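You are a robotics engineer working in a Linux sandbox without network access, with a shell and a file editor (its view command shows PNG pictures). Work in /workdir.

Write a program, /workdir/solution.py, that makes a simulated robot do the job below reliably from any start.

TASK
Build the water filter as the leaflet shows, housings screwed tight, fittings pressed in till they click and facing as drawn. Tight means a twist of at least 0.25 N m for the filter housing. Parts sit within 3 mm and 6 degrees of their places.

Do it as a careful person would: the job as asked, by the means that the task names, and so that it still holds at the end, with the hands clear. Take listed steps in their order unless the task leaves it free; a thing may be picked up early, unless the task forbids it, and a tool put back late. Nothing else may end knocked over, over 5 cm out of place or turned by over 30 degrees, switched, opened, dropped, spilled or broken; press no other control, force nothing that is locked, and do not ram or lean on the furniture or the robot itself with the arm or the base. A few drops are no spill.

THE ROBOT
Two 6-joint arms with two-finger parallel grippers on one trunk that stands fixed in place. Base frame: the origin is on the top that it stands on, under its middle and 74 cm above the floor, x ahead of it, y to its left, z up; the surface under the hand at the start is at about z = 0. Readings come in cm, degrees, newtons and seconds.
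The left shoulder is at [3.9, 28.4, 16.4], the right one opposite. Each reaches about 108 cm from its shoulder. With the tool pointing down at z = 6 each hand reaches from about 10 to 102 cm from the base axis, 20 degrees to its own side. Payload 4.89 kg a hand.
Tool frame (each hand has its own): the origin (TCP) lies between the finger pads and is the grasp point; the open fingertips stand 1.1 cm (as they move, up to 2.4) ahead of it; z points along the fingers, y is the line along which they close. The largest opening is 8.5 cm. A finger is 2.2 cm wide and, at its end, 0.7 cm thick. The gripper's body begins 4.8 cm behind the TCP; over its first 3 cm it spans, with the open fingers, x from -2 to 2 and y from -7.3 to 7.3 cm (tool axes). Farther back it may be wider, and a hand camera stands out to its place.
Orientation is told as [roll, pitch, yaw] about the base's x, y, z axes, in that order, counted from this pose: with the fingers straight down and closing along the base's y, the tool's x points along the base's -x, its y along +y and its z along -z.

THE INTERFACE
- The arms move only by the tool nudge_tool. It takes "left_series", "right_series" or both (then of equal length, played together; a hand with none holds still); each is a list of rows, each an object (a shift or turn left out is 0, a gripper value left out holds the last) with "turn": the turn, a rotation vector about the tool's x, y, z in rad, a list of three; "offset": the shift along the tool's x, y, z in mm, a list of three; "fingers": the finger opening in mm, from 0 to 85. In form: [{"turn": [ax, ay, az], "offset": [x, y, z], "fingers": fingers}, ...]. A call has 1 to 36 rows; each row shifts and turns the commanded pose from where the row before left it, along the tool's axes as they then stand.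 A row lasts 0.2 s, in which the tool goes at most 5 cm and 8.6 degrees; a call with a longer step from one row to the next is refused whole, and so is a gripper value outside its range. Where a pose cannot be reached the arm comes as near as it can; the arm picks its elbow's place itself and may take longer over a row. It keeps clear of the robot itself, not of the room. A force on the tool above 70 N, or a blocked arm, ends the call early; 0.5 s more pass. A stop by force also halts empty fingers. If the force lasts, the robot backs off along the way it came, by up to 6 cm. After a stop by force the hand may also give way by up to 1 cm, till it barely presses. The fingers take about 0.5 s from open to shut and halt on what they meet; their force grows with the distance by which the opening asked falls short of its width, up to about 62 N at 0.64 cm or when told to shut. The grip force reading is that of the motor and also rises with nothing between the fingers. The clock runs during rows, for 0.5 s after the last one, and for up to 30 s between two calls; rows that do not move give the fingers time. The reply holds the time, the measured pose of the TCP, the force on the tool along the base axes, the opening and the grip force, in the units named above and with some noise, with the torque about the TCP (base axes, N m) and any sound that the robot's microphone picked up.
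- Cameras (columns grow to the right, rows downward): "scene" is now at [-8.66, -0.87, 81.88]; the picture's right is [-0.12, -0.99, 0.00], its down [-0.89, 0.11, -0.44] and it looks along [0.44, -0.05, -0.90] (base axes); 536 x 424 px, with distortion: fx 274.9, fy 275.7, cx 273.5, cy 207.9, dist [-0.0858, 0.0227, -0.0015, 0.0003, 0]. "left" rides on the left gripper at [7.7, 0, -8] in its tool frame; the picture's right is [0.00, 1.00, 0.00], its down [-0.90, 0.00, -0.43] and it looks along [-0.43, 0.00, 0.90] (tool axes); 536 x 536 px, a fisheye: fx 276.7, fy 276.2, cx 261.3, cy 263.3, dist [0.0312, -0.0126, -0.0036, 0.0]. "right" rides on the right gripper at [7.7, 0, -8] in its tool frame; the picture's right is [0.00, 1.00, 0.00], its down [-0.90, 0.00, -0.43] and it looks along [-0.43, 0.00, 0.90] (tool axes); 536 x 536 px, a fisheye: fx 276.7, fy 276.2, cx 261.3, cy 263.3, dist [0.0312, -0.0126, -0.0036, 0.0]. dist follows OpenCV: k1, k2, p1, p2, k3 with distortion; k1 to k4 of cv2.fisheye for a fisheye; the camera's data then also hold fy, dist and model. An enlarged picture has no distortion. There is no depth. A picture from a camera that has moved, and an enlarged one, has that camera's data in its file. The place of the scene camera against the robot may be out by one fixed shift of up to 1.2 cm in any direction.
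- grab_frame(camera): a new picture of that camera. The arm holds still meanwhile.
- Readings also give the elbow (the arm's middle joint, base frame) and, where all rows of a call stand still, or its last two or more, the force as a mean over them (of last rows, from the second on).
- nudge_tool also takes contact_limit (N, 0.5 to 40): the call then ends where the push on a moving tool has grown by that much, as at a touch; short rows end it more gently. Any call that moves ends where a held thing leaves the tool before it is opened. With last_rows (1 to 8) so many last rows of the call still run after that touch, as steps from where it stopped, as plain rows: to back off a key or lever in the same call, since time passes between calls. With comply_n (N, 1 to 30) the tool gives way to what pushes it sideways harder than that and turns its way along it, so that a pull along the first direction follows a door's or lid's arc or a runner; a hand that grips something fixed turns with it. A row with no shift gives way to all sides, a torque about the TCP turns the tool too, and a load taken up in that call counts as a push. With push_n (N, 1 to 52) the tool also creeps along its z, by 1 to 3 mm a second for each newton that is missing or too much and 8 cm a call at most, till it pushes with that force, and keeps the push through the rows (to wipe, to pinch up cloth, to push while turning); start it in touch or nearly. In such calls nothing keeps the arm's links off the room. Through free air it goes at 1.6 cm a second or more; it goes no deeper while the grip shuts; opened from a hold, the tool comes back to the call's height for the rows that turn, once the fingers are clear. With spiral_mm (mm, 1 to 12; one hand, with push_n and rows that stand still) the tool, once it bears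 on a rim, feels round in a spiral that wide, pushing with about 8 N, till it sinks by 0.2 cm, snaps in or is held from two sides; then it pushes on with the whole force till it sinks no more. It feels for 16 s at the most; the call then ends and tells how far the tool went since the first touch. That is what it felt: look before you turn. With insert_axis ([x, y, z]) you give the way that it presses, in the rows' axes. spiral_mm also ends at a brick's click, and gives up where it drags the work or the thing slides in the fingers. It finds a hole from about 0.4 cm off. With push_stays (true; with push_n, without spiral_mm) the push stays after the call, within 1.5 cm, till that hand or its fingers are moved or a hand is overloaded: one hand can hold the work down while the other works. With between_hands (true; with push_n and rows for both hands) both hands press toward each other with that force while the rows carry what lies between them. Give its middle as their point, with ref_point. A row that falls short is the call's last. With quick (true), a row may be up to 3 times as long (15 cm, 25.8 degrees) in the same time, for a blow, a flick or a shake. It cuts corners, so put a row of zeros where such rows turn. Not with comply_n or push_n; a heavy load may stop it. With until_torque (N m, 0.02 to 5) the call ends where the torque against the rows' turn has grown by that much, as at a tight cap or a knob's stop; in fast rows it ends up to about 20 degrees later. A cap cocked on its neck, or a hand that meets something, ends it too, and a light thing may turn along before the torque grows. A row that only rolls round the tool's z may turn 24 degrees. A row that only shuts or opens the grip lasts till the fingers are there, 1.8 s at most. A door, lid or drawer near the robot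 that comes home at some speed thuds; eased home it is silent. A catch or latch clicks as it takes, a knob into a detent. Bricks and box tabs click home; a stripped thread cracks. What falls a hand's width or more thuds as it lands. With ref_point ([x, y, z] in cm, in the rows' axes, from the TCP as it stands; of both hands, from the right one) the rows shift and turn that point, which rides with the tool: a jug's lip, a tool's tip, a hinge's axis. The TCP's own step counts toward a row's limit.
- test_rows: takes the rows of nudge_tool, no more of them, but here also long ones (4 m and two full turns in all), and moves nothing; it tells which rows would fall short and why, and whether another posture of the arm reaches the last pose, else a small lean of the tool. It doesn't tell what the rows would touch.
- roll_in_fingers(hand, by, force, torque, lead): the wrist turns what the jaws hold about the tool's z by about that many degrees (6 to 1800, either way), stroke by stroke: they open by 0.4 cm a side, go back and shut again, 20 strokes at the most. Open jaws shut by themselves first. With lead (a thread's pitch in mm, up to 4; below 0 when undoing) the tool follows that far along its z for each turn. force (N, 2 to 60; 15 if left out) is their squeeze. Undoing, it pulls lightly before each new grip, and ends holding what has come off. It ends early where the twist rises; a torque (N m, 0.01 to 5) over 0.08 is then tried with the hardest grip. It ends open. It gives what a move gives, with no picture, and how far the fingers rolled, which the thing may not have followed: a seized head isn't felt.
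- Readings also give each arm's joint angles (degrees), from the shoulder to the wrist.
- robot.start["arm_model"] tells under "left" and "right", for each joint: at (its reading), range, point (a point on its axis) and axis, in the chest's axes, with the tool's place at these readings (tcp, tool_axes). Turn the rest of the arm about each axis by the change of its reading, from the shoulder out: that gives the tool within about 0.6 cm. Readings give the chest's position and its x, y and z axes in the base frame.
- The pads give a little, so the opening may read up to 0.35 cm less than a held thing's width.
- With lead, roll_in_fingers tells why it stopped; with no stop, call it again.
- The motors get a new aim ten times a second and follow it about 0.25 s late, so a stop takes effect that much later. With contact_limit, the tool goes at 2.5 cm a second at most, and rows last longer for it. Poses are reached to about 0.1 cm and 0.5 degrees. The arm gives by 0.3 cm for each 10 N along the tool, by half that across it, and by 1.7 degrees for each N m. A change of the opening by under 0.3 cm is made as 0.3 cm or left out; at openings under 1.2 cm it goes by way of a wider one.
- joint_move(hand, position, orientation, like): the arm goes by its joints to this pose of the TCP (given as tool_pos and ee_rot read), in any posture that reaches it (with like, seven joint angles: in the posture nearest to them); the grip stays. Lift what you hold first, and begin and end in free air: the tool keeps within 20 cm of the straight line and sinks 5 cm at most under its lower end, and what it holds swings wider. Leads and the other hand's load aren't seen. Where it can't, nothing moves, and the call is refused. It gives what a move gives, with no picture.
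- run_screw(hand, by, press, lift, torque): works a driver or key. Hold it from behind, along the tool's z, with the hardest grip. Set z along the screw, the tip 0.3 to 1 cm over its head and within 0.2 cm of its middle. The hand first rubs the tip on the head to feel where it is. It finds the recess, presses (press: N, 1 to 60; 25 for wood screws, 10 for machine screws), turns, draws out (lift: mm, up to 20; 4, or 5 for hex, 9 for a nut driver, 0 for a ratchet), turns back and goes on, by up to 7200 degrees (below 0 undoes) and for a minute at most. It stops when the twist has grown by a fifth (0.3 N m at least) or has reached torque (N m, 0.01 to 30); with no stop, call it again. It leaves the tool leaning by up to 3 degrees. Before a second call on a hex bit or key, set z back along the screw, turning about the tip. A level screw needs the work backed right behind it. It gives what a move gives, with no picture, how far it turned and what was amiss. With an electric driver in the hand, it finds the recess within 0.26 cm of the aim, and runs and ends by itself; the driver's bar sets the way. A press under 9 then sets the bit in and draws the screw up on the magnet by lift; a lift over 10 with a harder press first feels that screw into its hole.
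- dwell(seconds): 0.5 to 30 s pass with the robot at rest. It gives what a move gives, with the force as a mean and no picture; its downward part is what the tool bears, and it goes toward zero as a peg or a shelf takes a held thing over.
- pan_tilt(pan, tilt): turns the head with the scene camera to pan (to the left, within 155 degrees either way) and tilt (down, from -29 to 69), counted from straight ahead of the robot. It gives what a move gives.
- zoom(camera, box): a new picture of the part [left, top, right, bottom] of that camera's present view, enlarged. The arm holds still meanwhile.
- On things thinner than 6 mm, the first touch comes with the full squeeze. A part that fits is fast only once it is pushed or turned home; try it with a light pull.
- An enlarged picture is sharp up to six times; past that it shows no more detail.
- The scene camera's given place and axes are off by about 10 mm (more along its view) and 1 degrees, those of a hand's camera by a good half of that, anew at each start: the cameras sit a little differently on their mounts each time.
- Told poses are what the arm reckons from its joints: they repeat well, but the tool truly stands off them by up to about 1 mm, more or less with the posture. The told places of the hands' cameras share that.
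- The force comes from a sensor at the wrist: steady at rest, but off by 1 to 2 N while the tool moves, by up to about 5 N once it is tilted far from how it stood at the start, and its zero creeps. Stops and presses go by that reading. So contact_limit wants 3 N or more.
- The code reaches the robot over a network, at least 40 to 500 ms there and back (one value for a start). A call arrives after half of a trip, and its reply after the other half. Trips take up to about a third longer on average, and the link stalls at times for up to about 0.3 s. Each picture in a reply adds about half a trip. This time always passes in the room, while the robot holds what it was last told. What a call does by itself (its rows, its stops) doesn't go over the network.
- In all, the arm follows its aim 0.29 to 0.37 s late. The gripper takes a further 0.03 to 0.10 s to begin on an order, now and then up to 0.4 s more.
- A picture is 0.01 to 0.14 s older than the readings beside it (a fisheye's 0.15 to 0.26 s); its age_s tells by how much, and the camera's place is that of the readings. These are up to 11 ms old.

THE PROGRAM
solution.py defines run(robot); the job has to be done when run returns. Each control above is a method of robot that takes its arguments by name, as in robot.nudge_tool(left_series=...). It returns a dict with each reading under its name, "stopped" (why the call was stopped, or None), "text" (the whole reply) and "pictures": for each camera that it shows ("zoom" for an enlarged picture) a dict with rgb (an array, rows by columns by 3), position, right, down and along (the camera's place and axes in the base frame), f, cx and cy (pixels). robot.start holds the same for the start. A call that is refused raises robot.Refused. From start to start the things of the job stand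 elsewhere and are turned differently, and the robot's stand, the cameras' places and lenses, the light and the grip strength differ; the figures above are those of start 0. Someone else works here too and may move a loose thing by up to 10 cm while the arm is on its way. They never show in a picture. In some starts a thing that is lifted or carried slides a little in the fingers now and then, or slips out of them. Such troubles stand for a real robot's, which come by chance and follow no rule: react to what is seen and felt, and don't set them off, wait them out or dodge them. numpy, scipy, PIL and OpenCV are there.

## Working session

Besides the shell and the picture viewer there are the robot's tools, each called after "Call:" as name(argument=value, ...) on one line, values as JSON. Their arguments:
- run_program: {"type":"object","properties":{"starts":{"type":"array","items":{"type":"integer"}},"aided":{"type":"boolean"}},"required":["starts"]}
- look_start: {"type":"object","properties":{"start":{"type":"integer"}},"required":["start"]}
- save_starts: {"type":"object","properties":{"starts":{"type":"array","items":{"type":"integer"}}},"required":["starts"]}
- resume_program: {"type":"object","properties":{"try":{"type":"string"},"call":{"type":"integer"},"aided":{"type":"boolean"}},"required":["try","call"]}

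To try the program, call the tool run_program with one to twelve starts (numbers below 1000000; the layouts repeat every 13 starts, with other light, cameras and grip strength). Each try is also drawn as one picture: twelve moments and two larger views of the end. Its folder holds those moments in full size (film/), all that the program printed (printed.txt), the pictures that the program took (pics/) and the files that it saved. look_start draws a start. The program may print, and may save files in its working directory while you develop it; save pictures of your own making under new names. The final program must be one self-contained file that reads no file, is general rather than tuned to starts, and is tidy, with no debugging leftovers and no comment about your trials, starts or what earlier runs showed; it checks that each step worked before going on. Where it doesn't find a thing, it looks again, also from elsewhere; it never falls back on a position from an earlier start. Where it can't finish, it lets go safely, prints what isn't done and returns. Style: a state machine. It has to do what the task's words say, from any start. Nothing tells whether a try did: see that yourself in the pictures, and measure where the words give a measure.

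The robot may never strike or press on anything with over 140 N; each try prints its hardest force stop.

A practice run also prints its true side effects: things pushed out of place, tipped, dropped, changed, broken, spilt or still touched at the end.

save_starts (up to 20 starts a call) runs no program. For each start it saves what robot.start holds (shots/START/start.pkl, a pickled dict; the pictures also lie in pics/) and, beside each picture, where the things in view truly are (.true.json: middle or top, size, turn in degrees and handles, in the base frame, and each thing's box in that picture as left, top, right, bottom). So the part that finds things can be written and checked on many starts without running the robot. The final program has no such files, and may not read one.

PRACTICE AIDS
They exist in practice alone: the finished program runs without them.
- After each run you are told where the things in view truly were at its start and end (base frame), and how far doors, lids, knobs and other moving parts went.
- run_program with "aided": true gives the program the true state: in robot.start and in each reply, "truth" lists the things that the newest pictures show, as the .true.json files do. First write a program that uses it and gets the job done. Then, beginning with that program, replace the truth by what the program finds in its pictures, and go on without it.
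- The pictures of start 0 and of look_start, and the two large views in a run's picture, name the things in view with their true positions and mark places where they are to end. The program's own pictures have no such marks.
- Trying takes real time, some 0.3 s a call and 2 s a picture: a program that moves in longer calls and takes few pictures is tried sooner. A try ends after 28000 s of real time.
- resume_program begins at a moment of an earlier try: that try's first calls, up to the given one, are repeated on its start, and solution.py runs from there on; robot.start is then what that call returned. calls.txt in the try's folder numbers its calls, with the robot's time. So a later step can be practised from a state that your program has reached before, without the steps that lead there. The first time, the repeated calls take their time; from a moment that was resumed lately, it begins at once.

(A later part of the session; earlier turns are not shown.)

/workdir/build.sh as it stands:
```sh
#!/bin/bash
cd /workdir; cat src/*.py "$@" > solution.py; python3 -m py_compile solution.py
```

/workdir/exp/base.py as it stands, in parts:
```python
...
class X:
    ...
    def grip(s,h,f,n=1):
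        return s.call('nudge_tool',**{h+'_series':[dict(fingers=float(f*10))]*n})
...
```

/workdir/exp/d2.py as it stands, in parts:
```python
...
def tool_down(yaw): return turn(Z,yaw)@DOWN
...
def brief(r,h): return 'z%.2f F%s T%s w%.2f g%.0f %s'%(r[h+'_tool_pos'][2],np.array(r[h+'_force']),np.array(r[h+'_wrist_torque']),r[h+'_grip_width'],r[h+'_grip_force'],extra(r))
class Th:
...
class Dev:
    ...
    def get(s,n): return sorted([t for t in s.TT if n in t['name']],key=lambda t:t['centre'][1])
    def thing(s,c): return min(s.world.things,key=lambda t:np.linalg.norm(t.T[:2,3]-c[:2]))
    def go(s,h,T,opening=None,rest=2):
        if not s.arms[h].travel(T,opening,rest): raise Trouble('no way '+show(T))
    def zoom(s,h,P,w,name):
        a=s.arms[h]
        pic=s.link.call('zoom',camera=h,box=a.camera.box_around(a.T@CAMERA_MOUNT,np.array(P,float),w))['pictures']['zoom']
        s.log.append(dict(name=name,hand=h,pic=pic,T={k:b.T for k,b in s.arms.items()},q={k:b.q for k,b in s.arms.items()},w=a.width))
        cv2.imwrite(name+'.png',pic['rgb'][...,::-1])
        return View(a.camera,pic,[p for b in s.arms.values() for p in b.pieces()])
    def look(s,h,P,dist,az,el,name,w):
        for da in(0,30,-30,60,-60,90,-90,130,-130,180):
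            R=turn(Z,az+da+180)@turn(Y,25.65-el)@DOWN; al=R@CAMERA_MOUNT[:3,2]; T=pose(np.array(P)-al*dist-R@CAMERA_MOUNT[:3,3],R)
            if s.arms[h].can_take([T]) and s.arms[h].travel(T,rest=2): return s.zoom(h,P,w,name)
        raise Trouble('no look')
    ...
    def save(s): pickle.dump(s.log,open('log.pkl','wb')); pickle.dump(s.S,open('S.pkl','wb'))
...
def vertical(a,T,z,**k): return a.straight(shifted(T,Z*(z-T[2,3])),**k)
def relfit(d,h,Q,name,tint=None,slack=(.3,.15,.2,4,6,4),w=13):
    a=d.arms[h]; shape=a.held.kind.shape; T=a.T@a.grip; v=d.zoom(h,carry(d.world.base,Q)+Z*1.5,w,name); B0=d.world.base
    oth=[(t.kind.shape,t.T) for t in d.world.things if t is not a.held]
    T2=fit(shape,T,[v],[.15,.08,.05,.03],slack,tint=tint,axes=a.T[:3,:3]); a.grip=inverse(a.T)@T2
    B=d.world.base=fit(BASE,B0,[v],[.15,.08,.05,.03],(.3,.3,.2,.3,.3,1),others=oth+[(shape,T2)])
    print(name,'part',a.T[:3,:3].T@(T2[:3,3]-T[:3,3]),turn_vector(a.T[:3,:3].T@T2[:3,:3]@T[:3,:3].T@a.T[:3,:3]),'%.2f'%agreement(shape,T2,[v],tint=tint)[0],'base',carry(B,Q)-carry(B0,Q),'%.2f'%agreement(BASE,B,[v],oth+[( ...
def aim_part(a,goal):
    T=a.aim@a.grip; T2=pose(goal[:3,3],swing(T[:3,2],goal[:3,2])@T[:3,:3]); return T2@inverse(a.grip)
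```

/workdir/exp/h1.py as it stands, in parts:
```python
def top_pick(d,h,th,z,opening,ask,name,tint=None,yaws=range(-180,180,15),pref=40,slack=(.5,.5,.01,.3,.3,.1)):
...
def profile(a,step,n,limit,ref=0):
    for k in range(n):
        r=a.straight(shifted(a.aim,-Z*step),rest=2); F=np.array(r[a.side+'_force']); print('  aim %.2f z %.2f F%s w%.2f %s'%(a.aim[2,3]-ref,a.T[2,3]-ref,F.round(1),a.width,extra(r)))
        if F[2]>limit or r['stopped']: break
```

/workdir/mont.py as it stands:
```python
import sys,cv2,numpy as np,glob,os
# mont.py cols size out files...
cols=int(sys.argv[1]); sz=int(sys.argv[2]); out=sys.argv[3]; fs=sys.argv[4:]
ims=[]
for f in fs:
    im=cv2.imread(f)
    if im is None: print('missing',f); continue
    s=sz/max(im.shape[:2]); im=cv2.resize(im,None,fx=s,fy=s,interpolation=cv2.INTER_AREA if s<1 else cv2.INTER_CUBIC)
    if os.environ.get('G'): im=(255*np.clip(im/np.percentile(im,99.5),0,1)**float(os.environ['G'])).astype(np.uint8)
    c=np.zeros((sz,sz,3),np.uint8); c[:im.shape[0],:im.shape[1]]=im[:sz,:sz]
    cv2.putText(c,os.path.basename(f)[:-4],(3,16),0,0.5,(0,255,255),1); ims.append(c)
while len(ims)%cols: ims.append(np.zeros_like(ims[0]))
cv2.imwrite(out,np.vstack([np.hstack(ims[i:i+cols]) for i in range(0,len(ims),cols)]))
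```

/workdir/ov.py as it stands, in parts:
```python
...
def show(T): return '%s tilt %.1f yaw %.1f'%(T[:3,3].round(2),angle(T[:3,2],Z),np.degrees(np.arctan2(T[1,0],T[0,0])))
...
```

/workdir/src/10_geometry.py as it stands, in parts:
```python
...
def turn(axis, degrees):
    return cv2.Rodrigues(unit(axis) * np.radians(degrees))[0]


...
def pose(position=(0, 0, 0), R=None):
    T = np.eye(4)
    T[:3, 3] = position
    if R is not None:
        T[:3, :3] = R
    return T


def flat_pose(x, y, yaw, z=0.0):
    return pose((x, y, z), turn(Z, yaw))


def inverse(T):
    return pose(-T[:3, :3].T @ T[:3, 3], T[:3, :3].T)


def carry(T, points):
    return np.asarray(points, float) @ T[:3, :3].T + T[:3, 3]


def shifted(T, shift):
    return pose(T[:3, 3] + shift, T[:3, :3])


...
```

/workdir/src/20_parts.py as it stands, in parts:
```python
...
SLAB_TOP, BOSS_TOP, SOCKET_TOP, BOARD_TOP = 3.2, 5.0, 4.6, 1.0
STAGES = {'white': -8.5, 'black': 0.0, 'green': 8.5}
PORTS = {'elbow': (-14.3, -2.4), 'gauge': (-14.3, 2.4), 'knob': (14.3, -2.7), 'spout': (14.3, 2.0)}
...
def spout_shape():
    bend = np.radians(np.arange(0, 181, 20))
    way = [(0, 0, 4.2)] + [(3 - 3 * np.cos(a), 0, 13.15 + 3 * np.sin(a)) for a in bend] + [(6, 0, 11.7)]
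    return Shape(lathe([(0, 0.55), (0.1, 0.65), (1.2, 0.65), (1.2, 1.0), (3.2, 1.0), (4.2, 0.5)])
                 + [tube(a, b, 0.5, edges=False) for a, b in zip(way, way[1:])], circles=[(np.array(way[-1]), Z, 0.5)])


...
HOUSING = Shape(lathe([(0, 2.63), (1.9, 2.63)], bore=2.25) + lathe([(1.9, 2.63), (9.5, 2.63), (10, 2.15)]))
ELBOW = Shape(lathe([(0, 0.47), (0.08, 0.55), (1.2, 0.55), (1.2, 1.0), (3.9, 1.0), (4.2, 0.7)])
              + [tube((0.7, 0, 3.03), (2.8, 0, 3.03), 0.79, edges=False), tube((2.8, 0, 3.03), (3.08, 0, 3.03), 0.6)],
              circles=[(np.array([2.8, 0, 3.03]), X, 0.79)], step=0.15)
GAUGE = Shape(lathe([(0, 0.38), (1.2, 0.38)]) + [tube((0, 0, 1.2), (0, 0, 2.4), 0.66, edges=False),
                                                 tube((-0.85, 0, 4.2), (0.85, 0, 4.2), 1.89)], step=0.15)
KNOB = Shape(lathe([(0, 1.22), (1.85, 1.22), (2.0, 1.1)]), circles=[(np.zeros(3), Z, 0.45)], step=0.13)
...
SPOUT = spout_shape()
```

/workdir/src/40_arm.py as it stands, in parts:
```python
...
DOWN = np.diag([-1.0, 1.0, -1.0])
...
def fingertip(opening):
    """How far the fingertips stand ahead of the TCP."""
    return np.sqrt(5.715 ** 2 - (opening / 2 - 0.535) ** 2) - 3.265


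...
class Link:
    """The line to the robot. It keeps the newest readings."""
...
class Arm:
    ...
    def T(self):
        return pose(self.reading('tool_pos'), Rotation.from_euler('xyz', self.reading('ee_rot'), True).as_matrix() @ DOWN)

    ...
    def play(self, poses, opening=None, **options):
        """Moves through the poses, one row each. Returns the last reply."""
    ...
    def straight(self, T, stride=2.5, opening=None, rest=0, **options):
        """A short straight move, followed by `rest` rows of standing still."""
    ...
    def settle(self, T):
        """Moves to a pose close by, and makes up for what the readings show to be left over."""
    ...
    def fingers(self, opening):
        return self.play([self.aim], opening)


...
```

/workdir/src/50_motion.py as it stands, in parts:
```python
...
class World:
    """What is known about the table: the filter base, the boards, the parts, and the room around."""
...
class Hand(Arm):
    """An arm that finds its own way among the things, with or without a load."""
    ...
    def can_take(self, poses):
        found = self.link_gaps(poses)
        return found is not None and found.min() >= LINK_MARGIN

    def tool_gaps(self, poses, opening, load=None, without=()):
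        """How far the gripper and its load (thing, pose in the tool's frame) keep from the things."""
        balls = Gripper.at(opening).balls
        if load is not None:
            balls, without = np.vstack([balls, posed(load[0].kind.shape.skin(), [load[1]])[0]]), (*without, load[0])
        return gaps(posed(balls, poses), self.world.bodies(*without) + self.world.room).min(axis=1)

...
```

Call:
resume_program(try="runs/017_start0", call=265, aided=true)

```text
start 0: the program ran to its end; ended at 452 s after 36 calls; force stops 0; side effects: filter housing is still touched; picture: runs/019_start0/film.png
truly, at the start (base frame, cm): water filter base middle [28.4, -3.1, 2.5], turned 160.0 degrees; red gasket middle [29.2, 36.3, 2.1], turned -90.0 degrees; white filter cartridge middle [44.5, 31.3, 5.3], turned 170.0 degrees; blue cartridge plug middle [50.1, 38.8, 1.4], turned 22.0 degrees; red gasket middle [29.2, 28.5, 2.1], turned -90.0 degrees; black filter cartridge middle [35.3, 30.7, 5.3], turned -177.0 degrees; blue cartridge plug middle [36.7, 24.6, 2.2], turned -139.0 degrees; red gasket middle [29.2, 20.7, 2.1], turned -90.0 degrees; green filter cartridge middle [39.7, 36.6, 5.3], turned 101.0 degrees; blue cartridge plug middle [39.3, 18.1, 2.2], turned -30.0 degrees; spout collar middle [29.2, -43.0, 2.3], turned -90.0 degrees; filter housing middle [44.8, -27.1, 6.0], turned -90.0 degrees; filter housing middle [44.8, -35.5, 6.0], turned -90.0 degrees; filter housing middle [46.2, -45.3, 3.7], turned 91.0 degrees; inlet elbow middle [35.5, -22.5, 1.4], turned 94.0 degrees; pressure gauge middle [31.1, -27.9, 1.9], turned 57.0 degrees
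truly, at the end (base frame, cm): water filter base middle [28.9, -2.1, 2.5], turned 155.0 degrees; red gasket middle [21.3, 1.5, 3.5], turned -71.0 degrees; white filter cartridge middle [36.6, -5.7, 7.5], turned 158.0 degrees; blue cartridge plug middle [50.3, 38.8, 1.2], turned 17.0 degrees; red gasket middle [28.9, -2.1, 3.5], turned -101.0 degrees; black filter cartridge middle [28.9, -2.2, 7.5], turned 174.0 degrees; blue cartridge plug middle [29.0, -2.2, 12.1], turned -148.0 degrees; red gasket middle [36.6, -5.8, 3.4], turned -103.0 degrees; green filter cartridge middle [39.7, 36.5, 5.3], turned 101.0 degrees; blue cartridge plug middle [36.7, -5.7, 12.1], turned -41.0 degrees; spout collar middle [29.2, -43.0, 2.3], turned -90.0 degrees; filter housing middle [36.6, -5.7, 8.7], turned -107.0 degrees; filter housing middle [44.8, -35.5, 6.0], turned -90.0 degrees; filter housing middle [46.2, -45.3, 3.7], turned -90.0 degrees; inlet elbow middle [35.5, -22.5, 1.4], turned 94.0 degrees; pressure gauge middle [31.1, -27.9, 1.9], turned 57.0 degrees
spin 131 z 4.53 dt 2.3 z13.54 F[ 0.3 -1.5  4. ] T[0.   0.45 0.04] w5.31 g60 
spin -330 z 4.34 dt 4.0 z13.35 F[-0.3  0.   0.5] T[-0.03 -0.04  0.  ] w6.44 g0 
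   close z13.38 F[-0.6 -0.1  0.8] T[ 0.   -0.05  0.02] w5.45 g48 
spin 330 z 4.10 dt 4.3 z13.11 F[-0.1 -1.8  4.3] T[0.16 0.12 0.05] w5.45 g47 
spin -330 z 3.83 dt 4.0 z12.84 F[0.  0.3 0.6] T[-0.04  0.01  0.  ] w6.40 g0 
   close z12.88 F[-0.2  0.1  1. ] T[0.   0.   0.01] w5.45 g48 
spin 330 z 3.59 dt 4.7 z12.60 F[-2.1  3.   3.7] T[-0.04  0.22  0.04] w5.45 g48 
spin -329 z 3.44 dt 4.0 z12.45 F[ 0.1 -0.2  0.7] T[0.01 0.02 0.  ] w6.40 g0 
   close z12.53 F[-2.9  3.7  1.1] T[ 0.02  0.15 -0.02] w5.31 g36 
spin 297 z 3.22 dt 5.0 z12.23 F[0.2 2.2 0.6] T[ 0.01  0.37 -0.92] w5.35 g54 stopped in row 15 (right hand): the torque grew by the amount asked; the commanded pose is now the measured one
spin -230 z 3.20 dt 3.1 z12.21 F[-0.1  0.2  0.6] T[-0.03 -0.01  0.  ] w6.47 g0 
   close z12.17 F[-3.3 -4.5  1.8] T[ 0.09  0.11 -0.02] w5.45 g52 
spin 5 z 3.11 dt 2.1 z12.12 F[-3.8 -9.2 13.8] T[0.05 0.13 0.03] w5.35 g61 
spin 4 z 3.09 dt 1.5 z12.10 F[ -3.  -10.5  13.8] T[0.01 0.21 1.21] w5.35 g61 
spin 6 z 3.05 dt 1.5 z12.06 F[-3.7 -7.1 16.2] T[-0.06  0.2   1.49] w5.41 g62 
spin 7 z 2.95 dt 1.6 z11.96 F[-6.5 -1.9 13.4] T[-0.14  0.09  0.88] w5.45 g61 
spin 7 z 2.81 dt 1.5 z11.82 F[-7.6 -5.3 14.7] T[-0.11  0.02  0.54] w5.41 g62 
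spin 5 z 2.81 dt 1.5 z11.82 F[-9.8 -7.5 18.2] T[-0.08  0.3   1.36] w5.31 g60 
spin 6 z 2.75 dt 1.5 z11.76 F[ 1.9  2.2 17.2] T[0.14 1.15 1.33] w5.35 g62 
spin 6 z 2.68 dt 1.6 z11.69 F[ 0.4  0.8 14.9] T[-0.07  0.04  1.18] w5.45 g62 
spin 6 z 2.56 dt 1.5 z11.57 F[ 1.   1.3 10.7] T[ 0.08 -0.25  0.71] w5.45 g62 
spin 6 z 2.48 dt 1.5 z11.49 F[ 0.6 -2.  11.8] T[0.3  0.82 0.65] w5.35 g61 
spin 5 z 2.43 dt 1.6 z11.44 F[-2.1  3.4 16.8] T[0.09 0.55 1.54] w5.35 g62 
spin 7 z 2.31 dt 1.5 z11.32 F[-2.5  0.7 12.8] T[0.15 0.15 1.05] w5.45 g62 
spin 7 z 2.24 dt 1.5 z11.25 F[-2.7  0.8 13.1] T[0.05 0.02 0.74] w5.41 g62 
spin 6 z 2.16 dt 1.6 z11.17 F[-4.5  0.6 15. ] T[0.43 0.82 1.08] w5.35 g60
```

Call:
run_program(starts=[11], aided=true)

```text
start 11: the program ran to its end; ended at 210 s after 156 calls; force stops 2, the hardest at 203 N; side effects: none; picture: runs/020_start11/film.png
truly, at the start (base frame, cm): water filter base middle [23.9, -3.1, 2.5], turned 22.0 degrees; red gasket middle [24.2, 41.3, 2.1], turned -90.0 degrees; white filter cartridge middle [41.0, 35.8, 5.3], turned -121.0 degrees; blue cartridge plug middle [35.8, 37.2, 2.2], turned 176.0 degrees; red gasket middle [24.2, 33.5, 2.1], turned -90.0 degrees; black filter cartridge middle [40.8, 26.8, 5.3], turned 1.0 degrees; blue cartridge plug middle [40.3, 19.8, 1.2], turned 43.0 degrees; red gasket middle [24.2, 25.7, 2.1], turned -90.0 degrees; green filter cartridge middle [34.1, 24.2, 5.3], turned -97.0 degrees; blue cartridge plug middle [38.3, 46.5, 1.2], turned -67.0 degrees; spout collar middle [24.2, -38.0, 2.3], turned -90.0 degrees; filter housing middle [39.8, -22.1, 6.0], turned -90.0 degrees; filter housing middle [39.8, -30.5, 6.0], turned -90.0 degrees; filter housing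 middle [36.1, -39.8, 3.7], turned 91.0 degrees; inlet elbow middle [24.2, -23.4, 3.5], turned -90.0 degrees; pressure gauge middle [24.2, -30.5, 4.4], turned -90.0 degrees
truly, at the end (base frame, cm): water filter base middle [24.1, -2.7, 2.5], turned 21.0 degrees; red gasket middle [24.2, 41.3, 2.1], turned -90.0 degrees; white filter cartridge middle [41.0, 35.8, 5.3], turned -121.0 degrees; blue cartridge plug middle [35.8, 37.2, 2.2], turned 176.0 degrees; red gasket middle [24.2, 33.5, 2.1], turned -90.0 degrees; black filter cartridge middle [40.8, 26.8, 5.3], turned 1.0 degrees; blue cartridge plug middle [40.3, 19.8, 1.2], turned 43.0 degrees; red gasket middle [24.2, 25.7, 2.1], turned -90.0 degrees; green filter cartridge middle [34.1, 24.2, 5.3], turned -97.0 degrees; blue cartridge plug middle [38.3, 46.5, 1.2], turned -67.0 degrees; spout collar middle [24.1, -38.0, 2.3], turned -90.0 degrees; filter housing middle [39.7, -22.1, 6.0], turned -90.0 degrees; filter housing middle [39.7, -30.5, 6.0], turned -90.0 degrees; filter housing middle [36.1, -39.9, 3.7], turned -90.0 degrees; inlet elbow middle [10.6, -8.5, 4.1], turned 180.0 degrees; pressure gauge middle [24.1, -30.5, 4.4], turned -90.0 degrees
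, the hardest at 203 N
TROUBLE ValueError('max() iterable argument is empty')
spout yaw 86.91791656116405 gap 0.80
[ 31.61 -23.49   1.39] tilt 1.6 yaw -89.8 0.66
 close z15.00 F[-0.9  0.2  0.9] T[ 0.03 -0.01  0.  ] w1.01 g55 stops so far: 2, the hardest at 203 N
 lift z18.00 F[-0.5  0.3  0.3] T[-0.06  0.    0.02] w1.01 g54 stops so far: 2, the hardest at 203 N
spouth shift [-0.15 -0.13 -0.04] turn [ 0.34 -0.42  0.62] [0.7  0.79]
spoutr part [0.07 0.05 0.05] [-0.35  1.04  1.21] 0.54 base [-0.03 -0.02  0.01] 0.54 rel [ 0.12 -0.1   1.33]
  aim 1.37 z 1.63 F[-3.1 -0.8 17.1] w1.01 stops so far: 2, the hardest at 203 N
  aim 1.22 z 1.63 F[-3.7 -1.2 19.7] w1.01 stops so far: 2, the hardest at 203 N
  aim 1.07 z 1.63 F[-4.3 -1.6 22. ] w1.01 stops so far: 2, the hardest at 203 N
  aim 0.92 z 1.62 F[-5.2 -1.9 26.7] w1.01 stops so far: 2, the hardest at 203 N
  aim 0.77 z 1.61 F[-5.4 -2.3 29. ] w1.01 stops so far: 2, the hardest at 203 N
  aim 0.62 z 1.51 F[-6.  -3.3 31.8] w1.01 stops so far: 2, the hardest at 203 N
  aim 0.47 z 1.39 F[-6.6 -3.9 31.4] w0.95 stops so far: 2, the hardest at 203 N
  aim 0.32 z 0.01 F[-8.2 -2.9  6.4] w0.00 stops so far: 2, the hardest at 203 N
  aim 0.17 z -0.02 F[-9.7 -2.7  7.6] w0.00 stops so far: 2, the hardest at 203 N
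  aim 0.02 z -0.19 F[-9.3 -2.1  6.7] w0.00 stops so far: 2, the hardest at 203 N
  aim -0.13 z -0.36 F[-10.   -2.7   8.1] w0.00 stops so far: 2, the hardest at 203 N
  aim -0.28 z -0.46 F[-10.5  -2.9   8.2] w0.00 stops so far: 2, the hardest at 203 N
  aim -0.43 z -0.69 F[-9.8 -2.2  7.8] w0.00 stops so far: 2, the hardest at 203 N
  aim -0.58 z -0.81 F[-9.4 -2.2  7.8] w0.00 stops so far: 2, the hardest at 203 N
  aim -0.73 z -0.98 F[-9.8 -2.5  7.4] w0.00 stops so far: 2, the hardest at 203 N
  aim -0.88 z -1.14 F[-9.8 -1.8  7.3] w0.00 stops so far: 2, the hardest at 203 N
  aim -1.03 z -1.29 F[-8.9 -2.   7.2] w0.00 stops so far: 2, the hardest at 203 N
  aim -1.18 z -1.42 F[-9.7 -2.7  7.7] w0.00 stops so far: 2, the hardest at 203 N
  aim -1.33 z -1.53 F[-9.5 -2.3  7.7] w0.00 stops so far: 2, the hardest at 203 N
  aim -1.48 z -1.67 F[-9.4 -2.6  7.6] w0.00 stops so far: 2, the hardest at 203 N
  aim -1.63 z -1.80 F[-9.7 -2.4  8.4] w0.00 stops so far: 2, the hardest at 203 N
  aim -1.78 z -1.97 F[-10.   -2.4   8.7] w0.00 stops so far: 2, the hardest at 203 N
  aim -1.93 z -2.10 F[-9.7 -4.7  8.6] w0.00 stops so far: 2, the hardest at 203 N
  aim -2.08 z -2.27 F[-9.7 -2.7  8.6] w0.00 stops so far: 2, the hardest at 203 N
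```

```bash
cd /workdir && sed 's/stops so far.*//' runs/020_start11/printed.txt | head -62 | cut -c1-240; cd runs/020_start11; ls | tr '\n' ' '; G=0.7 python3 ../../mont.py 4 380 ../../v/a.png board.png board2.png elbowp.png elbowr.png elbowt.png elbowu.png knobp.png knobr.png spoutp.png spoutr.png spoutt.png end.png
```

```text
calib right [23.94 -3.03  0.  ] tilt 0.0 yaw 22.0 [ 0.81  0.3  -0.51] [ 0.06 -0.96  0.52] [0.81 0.97]
board [ 32.05 -30.6   -0.  ] tilt 0.0 yaw 0.0
spout [ 31.57 -23.53   1.38] tilt 0.6 yaw -93.1 (np.float64(0.7070227594245221), np.float64(1.0))
knob [ 27.96 -23.03   1.  ] tilt 0.0 yaw 0.0 (np.float64(0.8287424460402181), np.float64(1.0))
TROUBLE gauge ValueError('max() iterable argument is empty')
elbow yaw 90.0 gap 0.11
[ 24.19 -22.29   1.41] tilt 0.1 yaw -93.0 0.45
 close z5.83 F[0.  0.3 1.2] T[-0.04  0.    0.  ] w1.57 g54 
 lift z8.87 F[0.2 0.5 0.2] T[-0.05  0.02  0.02] w1.57 g55 
elbowh shift [-0.08  0.   -0.03] turn [ 0.28 -0.62 -0.18] [0.43 0.65]
elbowr part [0.04 0.01 0.02] [-0.07  0.97 -0.48] 0.42 base [0.04 0.06 0.03] 0.54 rel [-0.13 -0.04  1.49]
  aim 1.33 z 1.35 F[-0.5  0.5  1. ] w1.57 
  aim 1.18 z 1.23 F[-0.5  0.   1.2] w1.57 
  aim 1.03 z 1.01 F[0.5 0.7 0.3] w1.57 
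  aim 0.88 z 0.90 F[0.3 0.7 0.8] w1.57 
  aim 0.73 z 0.69 F[0.2 0.8 0.9] w1.57 
  aim 0.58 z 0.59 F[0.1 0.3 1. ] w1.57 
  aim 0.43 z 0.48 F[0.2 0.4 1.1] w1.51 
  aim 0.28 z 0.23 F[0.1 1.  1.3] w1.51 
  aim 0.13 z 0.14 F[-0.3  0.7  0.7] w1.51 
  aim -0.02 z 0.03 F[-0.3  0.3  1.1] w1.51 
  aim -0.17 z -0.15 F[-0.3  0.6  1.9] w1.51 
  aim -0.32 z -0.15 F[-0.4  0.4  4.7] w1.51 
  aim -0.47 z -0.17 F[ 0.  -0.4 10.9] w1.51 
  aim -0.62 z -0.17 F[-0.6 -1.2 13.9] w1.51 
  aim -0.77 z -0.18 F[-1.2  0.8 16. ] w1.51 
  aim -0.92 z -0.30 F[ 1.8  0.2 17.9] w1.51 
  aim -1.07 z -0.35 F[ 4.1 -0.1 19.8] w1.51 
  aim -1.22 z -0.45 F[ 4.2  1.8 21.1] w1.51 
  aim -1.37 z -0.52 F[ 7.4  1.9 23.1] w1.51 
  aim -1.52 z -0.62 F[ 7.6  2.1 23.6] w1.51 
  aim -1.67 z -0.64 F[ 8.4  0.6 26.2] w1.51 
  aim -0.48 z -0.48 F[-0.8  2.7  5.2] w1.57 
 pull z7.88 F[-0.1  0.7  0.1] T[-0.11  0.   -0.01] w1.57 g54 
knob yaw 150 gap -0.62
[ 27.56 -23.03   1.  ] tilt 0.0 yaw -0.0 0.75
 close z5.63 F[-0.3 -0.3 44.7] T[-0.95 -1.39  0.02] w0.00 g44 
 lift z7.05 F[-0.1  0.7  0.2] T[-0.11 -0.03 -0.01] w0.00 g44 
knobh shift [-0.08 -0.   -0.01] turn [ 0.01 -0.16  0.  ] [0.33 0.12]
knobr part [-0.  0. -0.] [-0.02  0.   -0.  ] 0.07 base [ 0.19 -0.07  0.02] 0.82 rel [-0.11  0.14  1.75]
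  aim 1.38 z 1.40 F[-0.7  1.   1. ] w0.00 
  aim 1.23 z 1.22 F[-0.2  0.8  1.1] w0.00 
  aim 1.08 z 1.12 F[0.6 0.8 1.2] w0.00 
  aim 0.93 z 0.89 F[0.2 0.9 1.1] w0.00 
  aim 0.78 z 0.77 F[-0.2  0.9  1.2] w0.00 
  aim 0.63 z 0.56 F[0.4 0.3 0.9] w0.00 
  aim 0.48 z 0.46 F[0.1 0.7 0.9] w0.00 
  aim 0.33 z 0.37 F[0.6 0.5 0.6] w0.00 
  aim 0.18 z 0.17 F[0.2 0.7 0.9] w0.00 
  aim 0.03 z 0.05 F[0.4 0.7 1.2] w0.00 
  aim -0.12 z -0.15 F[0.1 0.5 0.6] w0.00 
  aim -0.27 z -0.25 F[0.  0.5 0.9] w0.00 
  aim -0.42 z -0.47 F[0.  0.4 0.9] w0.00 
  aim -0.57 z -0.58 F[-0.1  0.5  1. ] w0.00 
  aim -0.72 z -0.79 F[0.2 0.6 1.1] w0.00 
  aim -0.87 z -0.88 F[0.5 0.1 0.8] w0.00 
  aim -1.02 z -0.98 F[-0.1  0.7  1. ] w0.00 
  aim -1.17 z -1.06 F[-0.5  0.1  4.7] w0.00 
  aim -1.32 z -1.06 F[-2.1 -1.3  9.2] w0.00 
  aim -1.47 z -1.06 F[-2.6 -1.7 11.8] w0.00 
  aim -1.62 z -1.06 F[-3.8 -2.8 17.1] w0.00 
  aim -1.77 z -1.06 F[-4.4 -3.6 19.5] w0.00 
S.pkl board.png board2.png calls.txt elbowh.png elbowp.png elbowr.png elbowt.png elbowu.png end.png film film.png knobh.png knobp.png knobr.png knobt.png knobu.png log.pkl pics printed.txt rightcal0.png rightcal1.png rightcal2.png rightpad.png solution.py spouth.png spoutp.png spoutr.png spoutt.png spoutu.png 
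```

View /workdir/v/a.png

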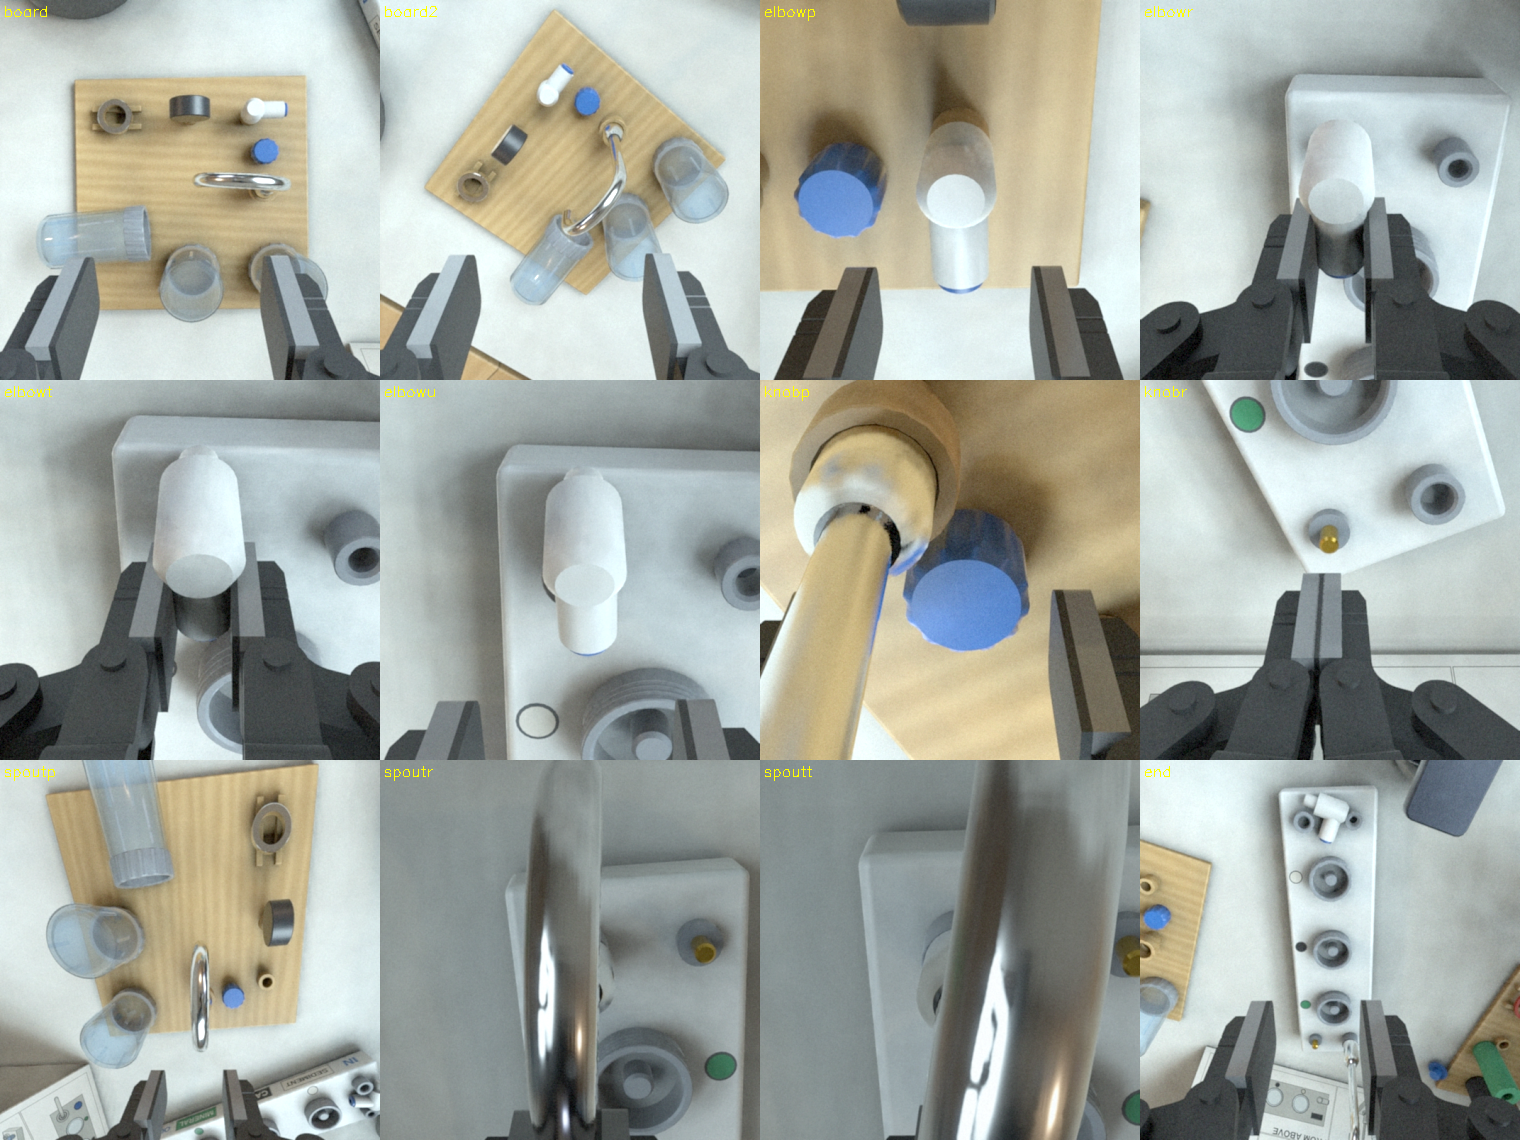

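```bash
cd /workdir
python3 - <<'EOF'
import re
p='/workdir/src/20_parts.py'; s=open(p).read()
s=s.replace("way = [(0, 0, 4.2)] + [(3 - 3 * np.cos(a), 0, 13.15 + 3 * np.sin(a)) for a in bend] + [(6, 0, 11.7)]","way = [(0, 0, 4.6)] + [(3 - 3 * np.cos(a), 0, 13.55 + 3 * np.sin(a)) for a in bend] + [(6, 0, 12.1)]")
s=s.replace("(3.2, 1.0), (4.2, 0.5)]","(3.6, 1.0), (4.6, 0.5)]")
open(p,'w').write(s)
EOF
cat > f1.py <<'EOF'
from ov import *
import types
for start in range(13):
    st=pickle.load(open('shots/%d/start.pkl'%start,'rb')); w=World(); link=Link(types.SimpleNamespace(start=st))
    arms={h:Hand(link,h,w) for h in('left','right')}
    for a in arms.values(): a.other=types.SimpleNamespace(solids=lambda:[])
    tr=json.load(open(glob.glob('shots/%d/pics/*scene*.true.json'%start)[0])); tr=tr['things'] if isinstance(tr,dict) else tr
    b=[t for t in tr if 'base' in t['name']][0]; B=w.base=flat_pose(*b['centre'][:2],b['yaw'])
    w.things=[types.SimpleNamespace(kind=types.SimpleNamespace(shape=HOUSING),T=B@pose([x,0,3.7])) for x in STAGES.values()]
    print('== start',start,show(B),st['chest position'])
    for name,port,z,op in (('gauge','gauge',3.4+4.4,2.6),('elbow','elbow',3.4+3.2,2.9),('knob','knob',3.84+1.4,3.3),('collar','spout',3.2+.8,4.1),('spout','spout',17,2)):
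        p=carry(B,PORTS[port]+(z,)); out=np.sign(PORTS[port][0]); s=''
        for h,a in arms.items():
            res={}
            for th in (0,30,60,90,120,150):
                y=B[:3,:3]@turn(Z,th)@Y; bs=set()
                for be in range(-60,61,15):
                    for f in(1,-1):
                        zz=turn(y,be)@-Z; R=np.array([np.cross(f*y,zz),f*y,zz]).T; T=pose(p-zz*(fingertip(op)-1.2),R); ps=[T,shifted(T,Z*2.5)]
                        if a.tool_gaps(ps,op).min()>(.25 if name!='collar' else -.9) and a.can_take(ps): bs.add(be*-out)
                if bs: res[th]=sorted(bs)
            s+=' %s:'%h[0]+' '.join('%d[%s]'%(k,','.join('%d'%x for x in v)) for k,v in res.items())
        if p[0]<22: print(' ',name,p[:2].round(0),s)
EOF
ls shots/0/pics; python3 f1.py
```

```text
000_left.json
000_left.png
000_left.true.json
000_right.json
000_right.png
000_right.true.json
000_scene.json
000_scene.png
000_scene.true.json
== start 0 [28.4 -3.1  0. ] tilt 0.0 yaw 160.0 [-0.02, 0.01, 16.4]
  knob [16.  4.]  l:0[-60,-45,-30,-15,0] 30[-15] 90[30] 120[0,15] 150[0,15,30] r:0[-15,0] 30[-15] 90[30,45,60] 120[0,15,30,45,60] 150[0,15,30,45,60]
  collar [14. -0.]  l:0[-15,0] 30[-15,0] 60[-15,0] 90[-45,-30,-15] 120[30] 150[0,15,30] r:0[-15,0] 30[-15,0] 60[-30,-15,0] 90[-30,-15] 120[30,45,60] 150[0,15]
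  spout [14. -0.]  l:0[-30,-15,0,15,30,45,60] 30[-15,0,15,30,45,60] 60[-15,0,15,30,45,60] 90[-60,-45,-30,-15,0,15,30,45,60] 120[-60,-45,-30,-15,0,15,30,45] 150[-60,-45,-30,-15,0,15,30,45,60] r:0[-15,0,15,30,45,60] 30[-15,0,15,30,45,60] 60[-60,-45,-30,-15,0,15,30,45,60] 90[-45,-30,-15,0,15,30,45,60] 120[-45,-30,-15,0,15,30,45,60] 150[-60,-45,-30,-15,0,15,30,60]
== start 1 [31.8 -1.1  0. ] tilt 0.0 yaw -142.0 [-0.0, -0.01, 16.38]
  knob [19. -8.]  l:0[-60,-45,-30,-15,0] 30[-60,-45,-30,-15] 60[-60,-45] 90[30,45,60] 120[0,15,30] 150[0,15] r:0[-30,-15,0] 30[-15] 90[30,45] 120[0,15,30] 150[0,15,30,45,60]
  collar [ 22. -11.]  l:0[-60,-45,-30,-15,0] 30[-45,-30,-15,0] 60[-60,-45,-30,-15,0] 90[-60,-45,-30,-15] 120[30] 150[0,15,30] r:0[-15,0] 30[-15,0] 60[-15,0] 90[-60,-45,-30,-15] 120[30,45] 150[0,15,30,45,60]
  spout [ 22. -11.]  l:0[-60,-45,-30,-15,0,15,30,45,60] 30[-60,-45,-30,-15,0,15,30,45,60] 60[-60,-45,-30,-15,0,15,30,45,60] 90[-60,-45,-30,-15,0,15,30,45,60] 120[-60,-45,-30,-15,0,15,30] 150[-60,-45,-30,-15,0,15,30] r:0[-30,-15,0,15,30,45,60] 30[-30,-15,0,15,30,45,60] 60[-60,-45,-30,-15,0,15,30,45,60] 90[-60,-45,-30,-15,0,15,30,45,60] 120[-60,-45,-30,-15,0,15,30,45] 150[-60,-45,-30,-15,0,15,30,45,60]
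== start 2 [28.1 -1.3  0. ] tilt 0.0 yaw -36.0 [0.01, 0.01, 16.4]
  gauge [18.  9.]  l:0[-30,-15,0] 30[-60,-45,-30,-15] 90[30,45,60] 120[0,15,30] 150[-15,0,15] r:0[-60,-45,-30,-15,0] 30[-15] 90[30,45,60] 120[0,15,30,45,60] 150[-15,0,15,30,45,60]
  elbow [15.  5.]  l:0[-45,-30,-15,0] 30[-30,-15,0] 60[-15,0] 90[-30] 150[15] r:0[-15,0] 30[-15,0] 60[-15,0] 90[-45,-30] 120[45,60] 150[15,30,45,60]
== start 3 [25.4 -2.2  0. ] tilt 0.0 yaw -146.0 [-0.0, 0.01, 16.4]
  knob [12. -8.]  l:0[0] 30[-45,-30,-15] 60[-60,-45] 120[0,15] 150[0] r:0[-30,-15,0] 30[-15] 120[0,15] 150[0,15,30]
  collar [ 15. -12.]  l:0[-60,-45,-30,-15,0] 30[-45,-30,-15,0] 60[-45,-30,-15,0] 90[-60,-45,-30,-15] 150[0,15] r:0[-15,0] 30[0] 60[-15,0] 90[-60,-30,-15] 120[30] 150[0,15,30,45,60]
  spout [ 15. -12.]  l:0[-60,-45,-30,-15,0,15,30,45,60] 30[-60,-45,-30,-15,0,15,30,45,60] 60[-60,-45,-30,-15,0,15,30,45,60] 90[-60,-45,-30,-15,0,15,30,45,60] 120[-60,-45,-30,-15,0,15] 150[-60,-45,-30,-15,0,15] r:0[-30,-15,0,15,30,45,60] 30[-30,-15,0,15,30,45,60] 60[-30,-15,0,15,30,45,60] 90[-60,-45,-30,-15,0,15,30,45] 120[-60,-45,-30,-15,0,15,30] 150[-60,-45,-30,-15,0,15,30,45,60]
== start 4 [25.6 -7.5  0. ] tilt 0.0 yaw -11.0 [0.0, -0.01, 16.4]
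  gauge [12. -2.]  l:0[-15,0] 30[-15] 90[30,45] 120[0] 150[-15,0,15] r:0[-15,0] 30[-15] 90[30,45,60] 120[0] 150[-15,0,15]
  elbow [11. -7.]  l:0[0] 30[0] 60[-60,-45] 90[-60,-45,-30] 150[15] r:0[-15,0] 30[-15,0] 150[15]
== start 5 [32.2 -5.8  0. ] tilt 0.0 yaw -160.0 [-0.01, 0.01, 16.38]
  knob [18. -8.]  l:0[-15,0] 30[-60,-45,-30,-15] 60[-60,-45] 90[30,45,60] 120[0,15,30] 150[0,15] r:0[-60,-45,-30,-15,0] 30[-15] 90[30,45,60] 120[0,15,30] 150[0,15,30]
  collar [ 19. -13.]  l:0[-60,-30,-15,0] 30[-45,-30,-15,0] 60[-45,-30,-15,0] 90[-60,-45,-30,-15] 120[30] 150[0,15] r:0[-15,0] 30[-15,0] 60[-15,0] 90[-15] 120[30,45] 150[0,15,30,45]
  spout [ 19. -13.]  l:0[-60,-45,-30,-15,0,15,30,45,60] 30[-60,-45,-30,-15,0,15,30,45,60] 60[-60,-45,-30,-15,0,15,30,45,60] 90[-60,-45,-30,-15,0,15,30,45,60] 120[-60,-45,-30,-15,0,15,30,45] 150[-60,-45,-30,-15,0,15,30] r:0[-45,-30,-15,0,15,30,45,60] 30[-30,-15,0,15,30,45,60] 60[-30,-15,0,15,30,45,60] 90[-60,-45,-30,-15,0,15,30,45,60] 120[-60,-45,-30,-15,0,15,30,45] 150[-60,-45,-30,-15,0,15,30,45]
== start 6 [25.2 -6.2  0. ] tilt 0.0 yaw 161.0 [0.0, -0.0, 16.4]
  knob [13.  1.]  l:0[0] 90[30] 150[0,15] r:0[0] 90[30,45,60] 150[0,15]
  collar [11. -3.]  l:0[0] 30[0] 150[0] r:0[0] 30[0] 150[0]
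  spout [11. -3.]  l:0[-15,0,15,30,45,60] 30[-15,0,15,30,45,60] 60[-60,-15,0,15,30,45,60] 90[-60,-45,-30,-15,0,15,30,45,60] 120[-60,-45,-30,-15,0,15,30,45,60] 150[-60,-45,-30,-15,0,15,30,45] r:0[-15,0,15,30,45,60] 30[-15,0,15,30,45,60] 60[-60,-45,-30,-15,0,15,30,45,60] 90[-30,-15,0,15,30,45,60] 120[-45,-30,-15,0,15,30,45,60] 150[-60,-45,-30,-15,0,15]
== start 7 [25.7 -0.1  0. ] tilt 0.0 yaw -179.0 [0.0, -0.0, 16.4]
  knob [11.  2.]  l:0[0] 150[0,15] r:0[0] 150[0]
  collar [11. -2.]  l:0[0] 30[0] 150[0] r:0[0] 30[0] 150[0]
  spout [11. -2.]  l:0[-15,0,15,30,45,60] 30[-15,0,15,30,45,60] 60[-60,-45,-30,-15,0,15,30,45,60] 90[-60,-45,-30,-15,0,15,30,45] 120[-60,-45,-30,-15,0,15,30,45,60] 150[-60,-45,-30,-15,0,15] r:0[-15,0,15,30,45,60] 30[-60,-45,-30,-15,0,15,30,45,60] 60[-45,-30,-15,0,15,30,45,60] 90[-45,-30,-15,0,15,30,45,60] 120[-60,-45,-30,-15,0,15,60] 150[-60,-45,-30,-15,0,15]
== start 8 [31.3  5.3  0. ] tilt 0.0 yaw 19.0 [-0.0, 0.0, 16.39]
  gauge [17.  3.]  l:0[-30,-15,0] 30[-30,-15] 60[-60,-45] 90[30] 120[0,15,30,45,60] 150[-15,0,15,30] r:0[-30,-15,0] 30[-60,-45,-30,-15] 60[-45] 90[30,45,60] 120[0,15,30,60] 150[-15,0,15]
  elbow [19. -2.]  l:0[-30,-15,0] 30[-60,-45,-30,-15,0] 60[-60,-45,-30,-15,0] 90[-60,-45,-30] 120[45,60] 150[15,30] r:0[-45,-30,-15,0] 30[-45,-30,-15,0] 60[-30,-15,0] 90[-45,-30] 150[15,30]
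== start 9 [26.2 -2.7  0. ] tilt 0.0 yaw -39.0 [-0.0, -0.01, 16.39]
  gauge [17.  8.]  l:0[-30,-15,0] 30[-60,-45,-30,-15] 90[30,45,60] 120[0,15,30] 150[-15,0,15] r:0[-60,-45,-30,-15,0] 30[-15] 90[30,45,60] 120[0,15,30,45,60] 150[-15,0,15,30,45,60]
  elbow [14.  4.]  l:0[-30,-15,0] 30[-15,0] 60[-15,0] 150[15,30] r:0[-15,0] 30[-15,0] 60[-15,0] 90[-30] 120[45,60] 150[15,30,45,60]
== start 10 [32.  -1.6  0. ] tilt 0.0 yaw -20.0 [-0.01, -0.01, 16.41]
  gauge [19.  6.]  l:0[-60,-45,-30,-15,0] 30[-30,-15] 90[30,45,60] 120[0,15,30] 150[-15,0,15,30] r:0[-30,-15,0] 30[-30,-15] 60[-60,-45] 90[30,45,60] 120[0,15,30,45,60] 150[-15,0,15,30,45,60]
  elbow [18.  1.]  l:0[-30,-15,0] 30[-30,-15,0] 60[-30,-15,0] 90[-60,-45,-30] 150[15,30,45,60] r:0[-15,0] 30[-30,-15,0] 60[-60,-45,-30,-15,0] 90[-45,-30] 120[45,60] 150[15,30,45,60]
== start 11 [23.9 -3.1  0. ] tilt 0.0 yaw 22.0 [-0.0, -0.02, 16.39]
  gauge [10. -6.]  l:0[0] 30[-60] 60[-60,-45] 120[0] 150[-15,0] r:0[0] 120[0,15] 150[-15,0,15]
  elbow [ 12. -11.]  l:0[-60,0] 30[-60,-45,-30,-15,0] 60[-45,-30,-15,0] 90[-60,-45,-30] r:0[-60,-30,-15,0] 30[-15,0] 60[-15,0] 150[15,30]
== start 12 [29.3  5.9  0. ] tilt 0.0 yaw -32.0 [-0.01, -0.01, 16.39]
  gauge [18. 16.]  l:0[-15,0] 30[-30,-15] 60[-45] 90[30] 120[0,15] 150[-15,0,15] r:0[-60,-45,-30,-15,0] 30[-30,-15] 90[30,45,60] 120[0,15,30,45,60] 150[-15,0,15,30,45]
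  elbow [16. 11.]  l:0[-15,0] 30[-60,-45,-30,-15,0] 60[-30,-15,0] 90[-45,-30] 150[15] r:0[-60,-45,-30,-15,0] 30[-15,0] 60[-15,0] 90[-45,-30] 120[45,60] 150[15,30,45]
```

```bash
cd /workdir && cat > exp/e14.py <<'EOF'
def run(robot):
    d=Dev(robot,11,'/workdir/runs/020_start11/S.pkl'); h='right'; a=d.arms[h]; d.go('left',pose([40,42,40],DOWN)); B=d.world.base=d.S['Bright']
    Tb=d.world.boards['right']=flat_pose(32.05,-30.6,0)
    Ts=flat_pose(31.58,-23.5,-90,1.0); sp=Th(SPOUT,Ts); kn=Th(KNOB,pose([27.96,-23.03,1])); d.world.things+=[sp,kn]
    by=np.degrees(np.arctan2(B[1,0],B[0,0]))
    def put(h,name,th,port,zseat,zmouth,yaw,mode,tint=None,off=(0,0,0)):
        a=d.arms[h]; Q=np.array(PORTS[port]+(zmouth,)); B=d.world.base
        Rg=B[:3,:3]@turn(Z,yaw) if yaw is not None else tool_down(by)@a.grip[:3,:3]
        g=lambda z: pose(carry(d.world.base,Q+Z*z)+off,Rg)@inverse(a.grip) if yaw is not None else aim_part(a,pose(carry(d.world.base,Q+Z*z)))
        d.go(h,pose(carry(B,Q+Z*1.5),Rg)@inverse(a.grip)); relfit(d,h,Q,name+'r',tint,w=13,slack=(.1,.1,.05,1,1,1) if name!='spout' else (.001,)*6); a.settle(g(.25))
        ref=a.T[2,3]-(a.T@a.grip)[2,3]+zseat; rep=lambda w,r: print(' ',w,'z %.2f'%(a.T[2,3]-ref),'t %.1f'%r['time_s'],brief(r,h)[:330],[k for k in r if not k.startswith(('left','right','chest','head','time','text','stopped','pic','truth'))])
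        if mode=='profile': profile(a,.15,22,42,ref)
        else:
            rep('touch',a.straight(g(zseat-zmouth),stride=.3,contact_limit=4))
            rep('spiral',a.play([a.aim]*2,push_n=40,spiral_mm=4))
            rep('rest',a.play([a.aim]*3))
        d.zoom(h,carry(d.world.base,Q),10,name+'t'); th.T=a.T@a.grip
        for dz in(.5,.3,.3): rep('pull',a.straight(shifted(a.T,Z*dz),rest=3))
        a.aim=a.T; rep('again',a.straight(shifted(a.T,-Z*2),stride=.2,contact_limit=30))
        if yaw is not None:
            rep('twist',a.straight(a.aim@pose(R=turn(Z,4)),rest=3)); rep('back',a.straight(a.aim@pose(R=turn(Z,-4)),rest=3))
    def off(h,name,th,w):
        a=d.arms[h]; a.fingers(w); a.held=None; a.aim=a.T; vertical(a,a.aim,a.aim[2,3]+6,rest=1); d.zoom(h,th.T[:3,3]+Z*2,10,name+'u')
    for name,shape,port,yaw,zg,op,dy,mode in (('elbow',ELBOW,'elbow',180,2.0+fingertip(2),3.2,180,'profile'),('gauge',GAUGE,'gauge',-90,3.3+fingertip(1.7),3.4,-90,'spiral')):
      try:
        t=d.get(name)[0]; th=d.thing(t['centre']); y0=t['yaw']+dy; T=flat_pose(0,0,y0); th.T=shifted(T,np.array(t['centre'])-carry(T,shape.centre))
        o=90 if name=='gauge' else 0; ys=[y for y in (y0+o,y0+o+180) if a.can_take([pose(carry(B,PORTS[port]+(z,)),tool_down(y-y0+yaw+by)) for z in(zg+3.4,12)])]
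        top_pick(d,h,th,zg,op,0,name,yaws=ys,slack=(.3,.3,.1,2,2,5)); put(h,name,th,port,3.4,SOCKET_TOP,yaw,mode,off=(.15*(mode=='spiral'),0,0)); off(h,name,th,op)
      except Exception as e: print('TROUBLE',name,repr(e))
    try:
        ys=[-90+k for k in (0,180) if a.can_take([pose(carry(B,PORTS['spout']+(z,)),tool_down(k+by)) for z in(16,20)])]
        v=[d.look(h,Ts[:3,3]+Z*9,32,az,40,'spv%d'%az,24) for az in (180,230)]
        top_pick(d,h,sp,13.9,3,0,'spout',yaws=ys,slack=(.05,.05,.001,1,1,4)); a.grip=inverse(pose(sp.T[:3,3]+Z*13.9,a.T[:3,:3]))@sp.T
        put(h,'spout',sp,'spout',3.4,SOCKET_TOP,0,'spiral'); off(h,'spout',sp,3)
        v=[d.look(h,sp.T[:3,3]+Z*3,26,az,45,'spw%d'%az,12) for az in (270,)]
    except Exception as e: print('TROUBLE',repr(e))
    d.S['kn']=kn.T; d.S['sp']=sp.T
    try:
        top_pick(d,h,kn,.6+fingertip(2.4),4,0,'knob',(-1,0,1),pref=0); B=d.world.base; sp.T=shifted(sp.T,Z*50); R=tool_down(0)
        Q=np.array([0,0,3.2]); d.go(h,pose(carry(B,[4.25,3.4,3.3]),R)@pose(a.grip[:3,3]*(0,0,-1))) if 0 else None
    except Exception as e: print('TROUBLE',repr(e))
    d.S['grip']=a.grip; d.S['B']=d.world.base; d.save()
EOF
./build.sh exp/d2.py exp/h1.py exp/e14.py
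```

```text
(no output)
```

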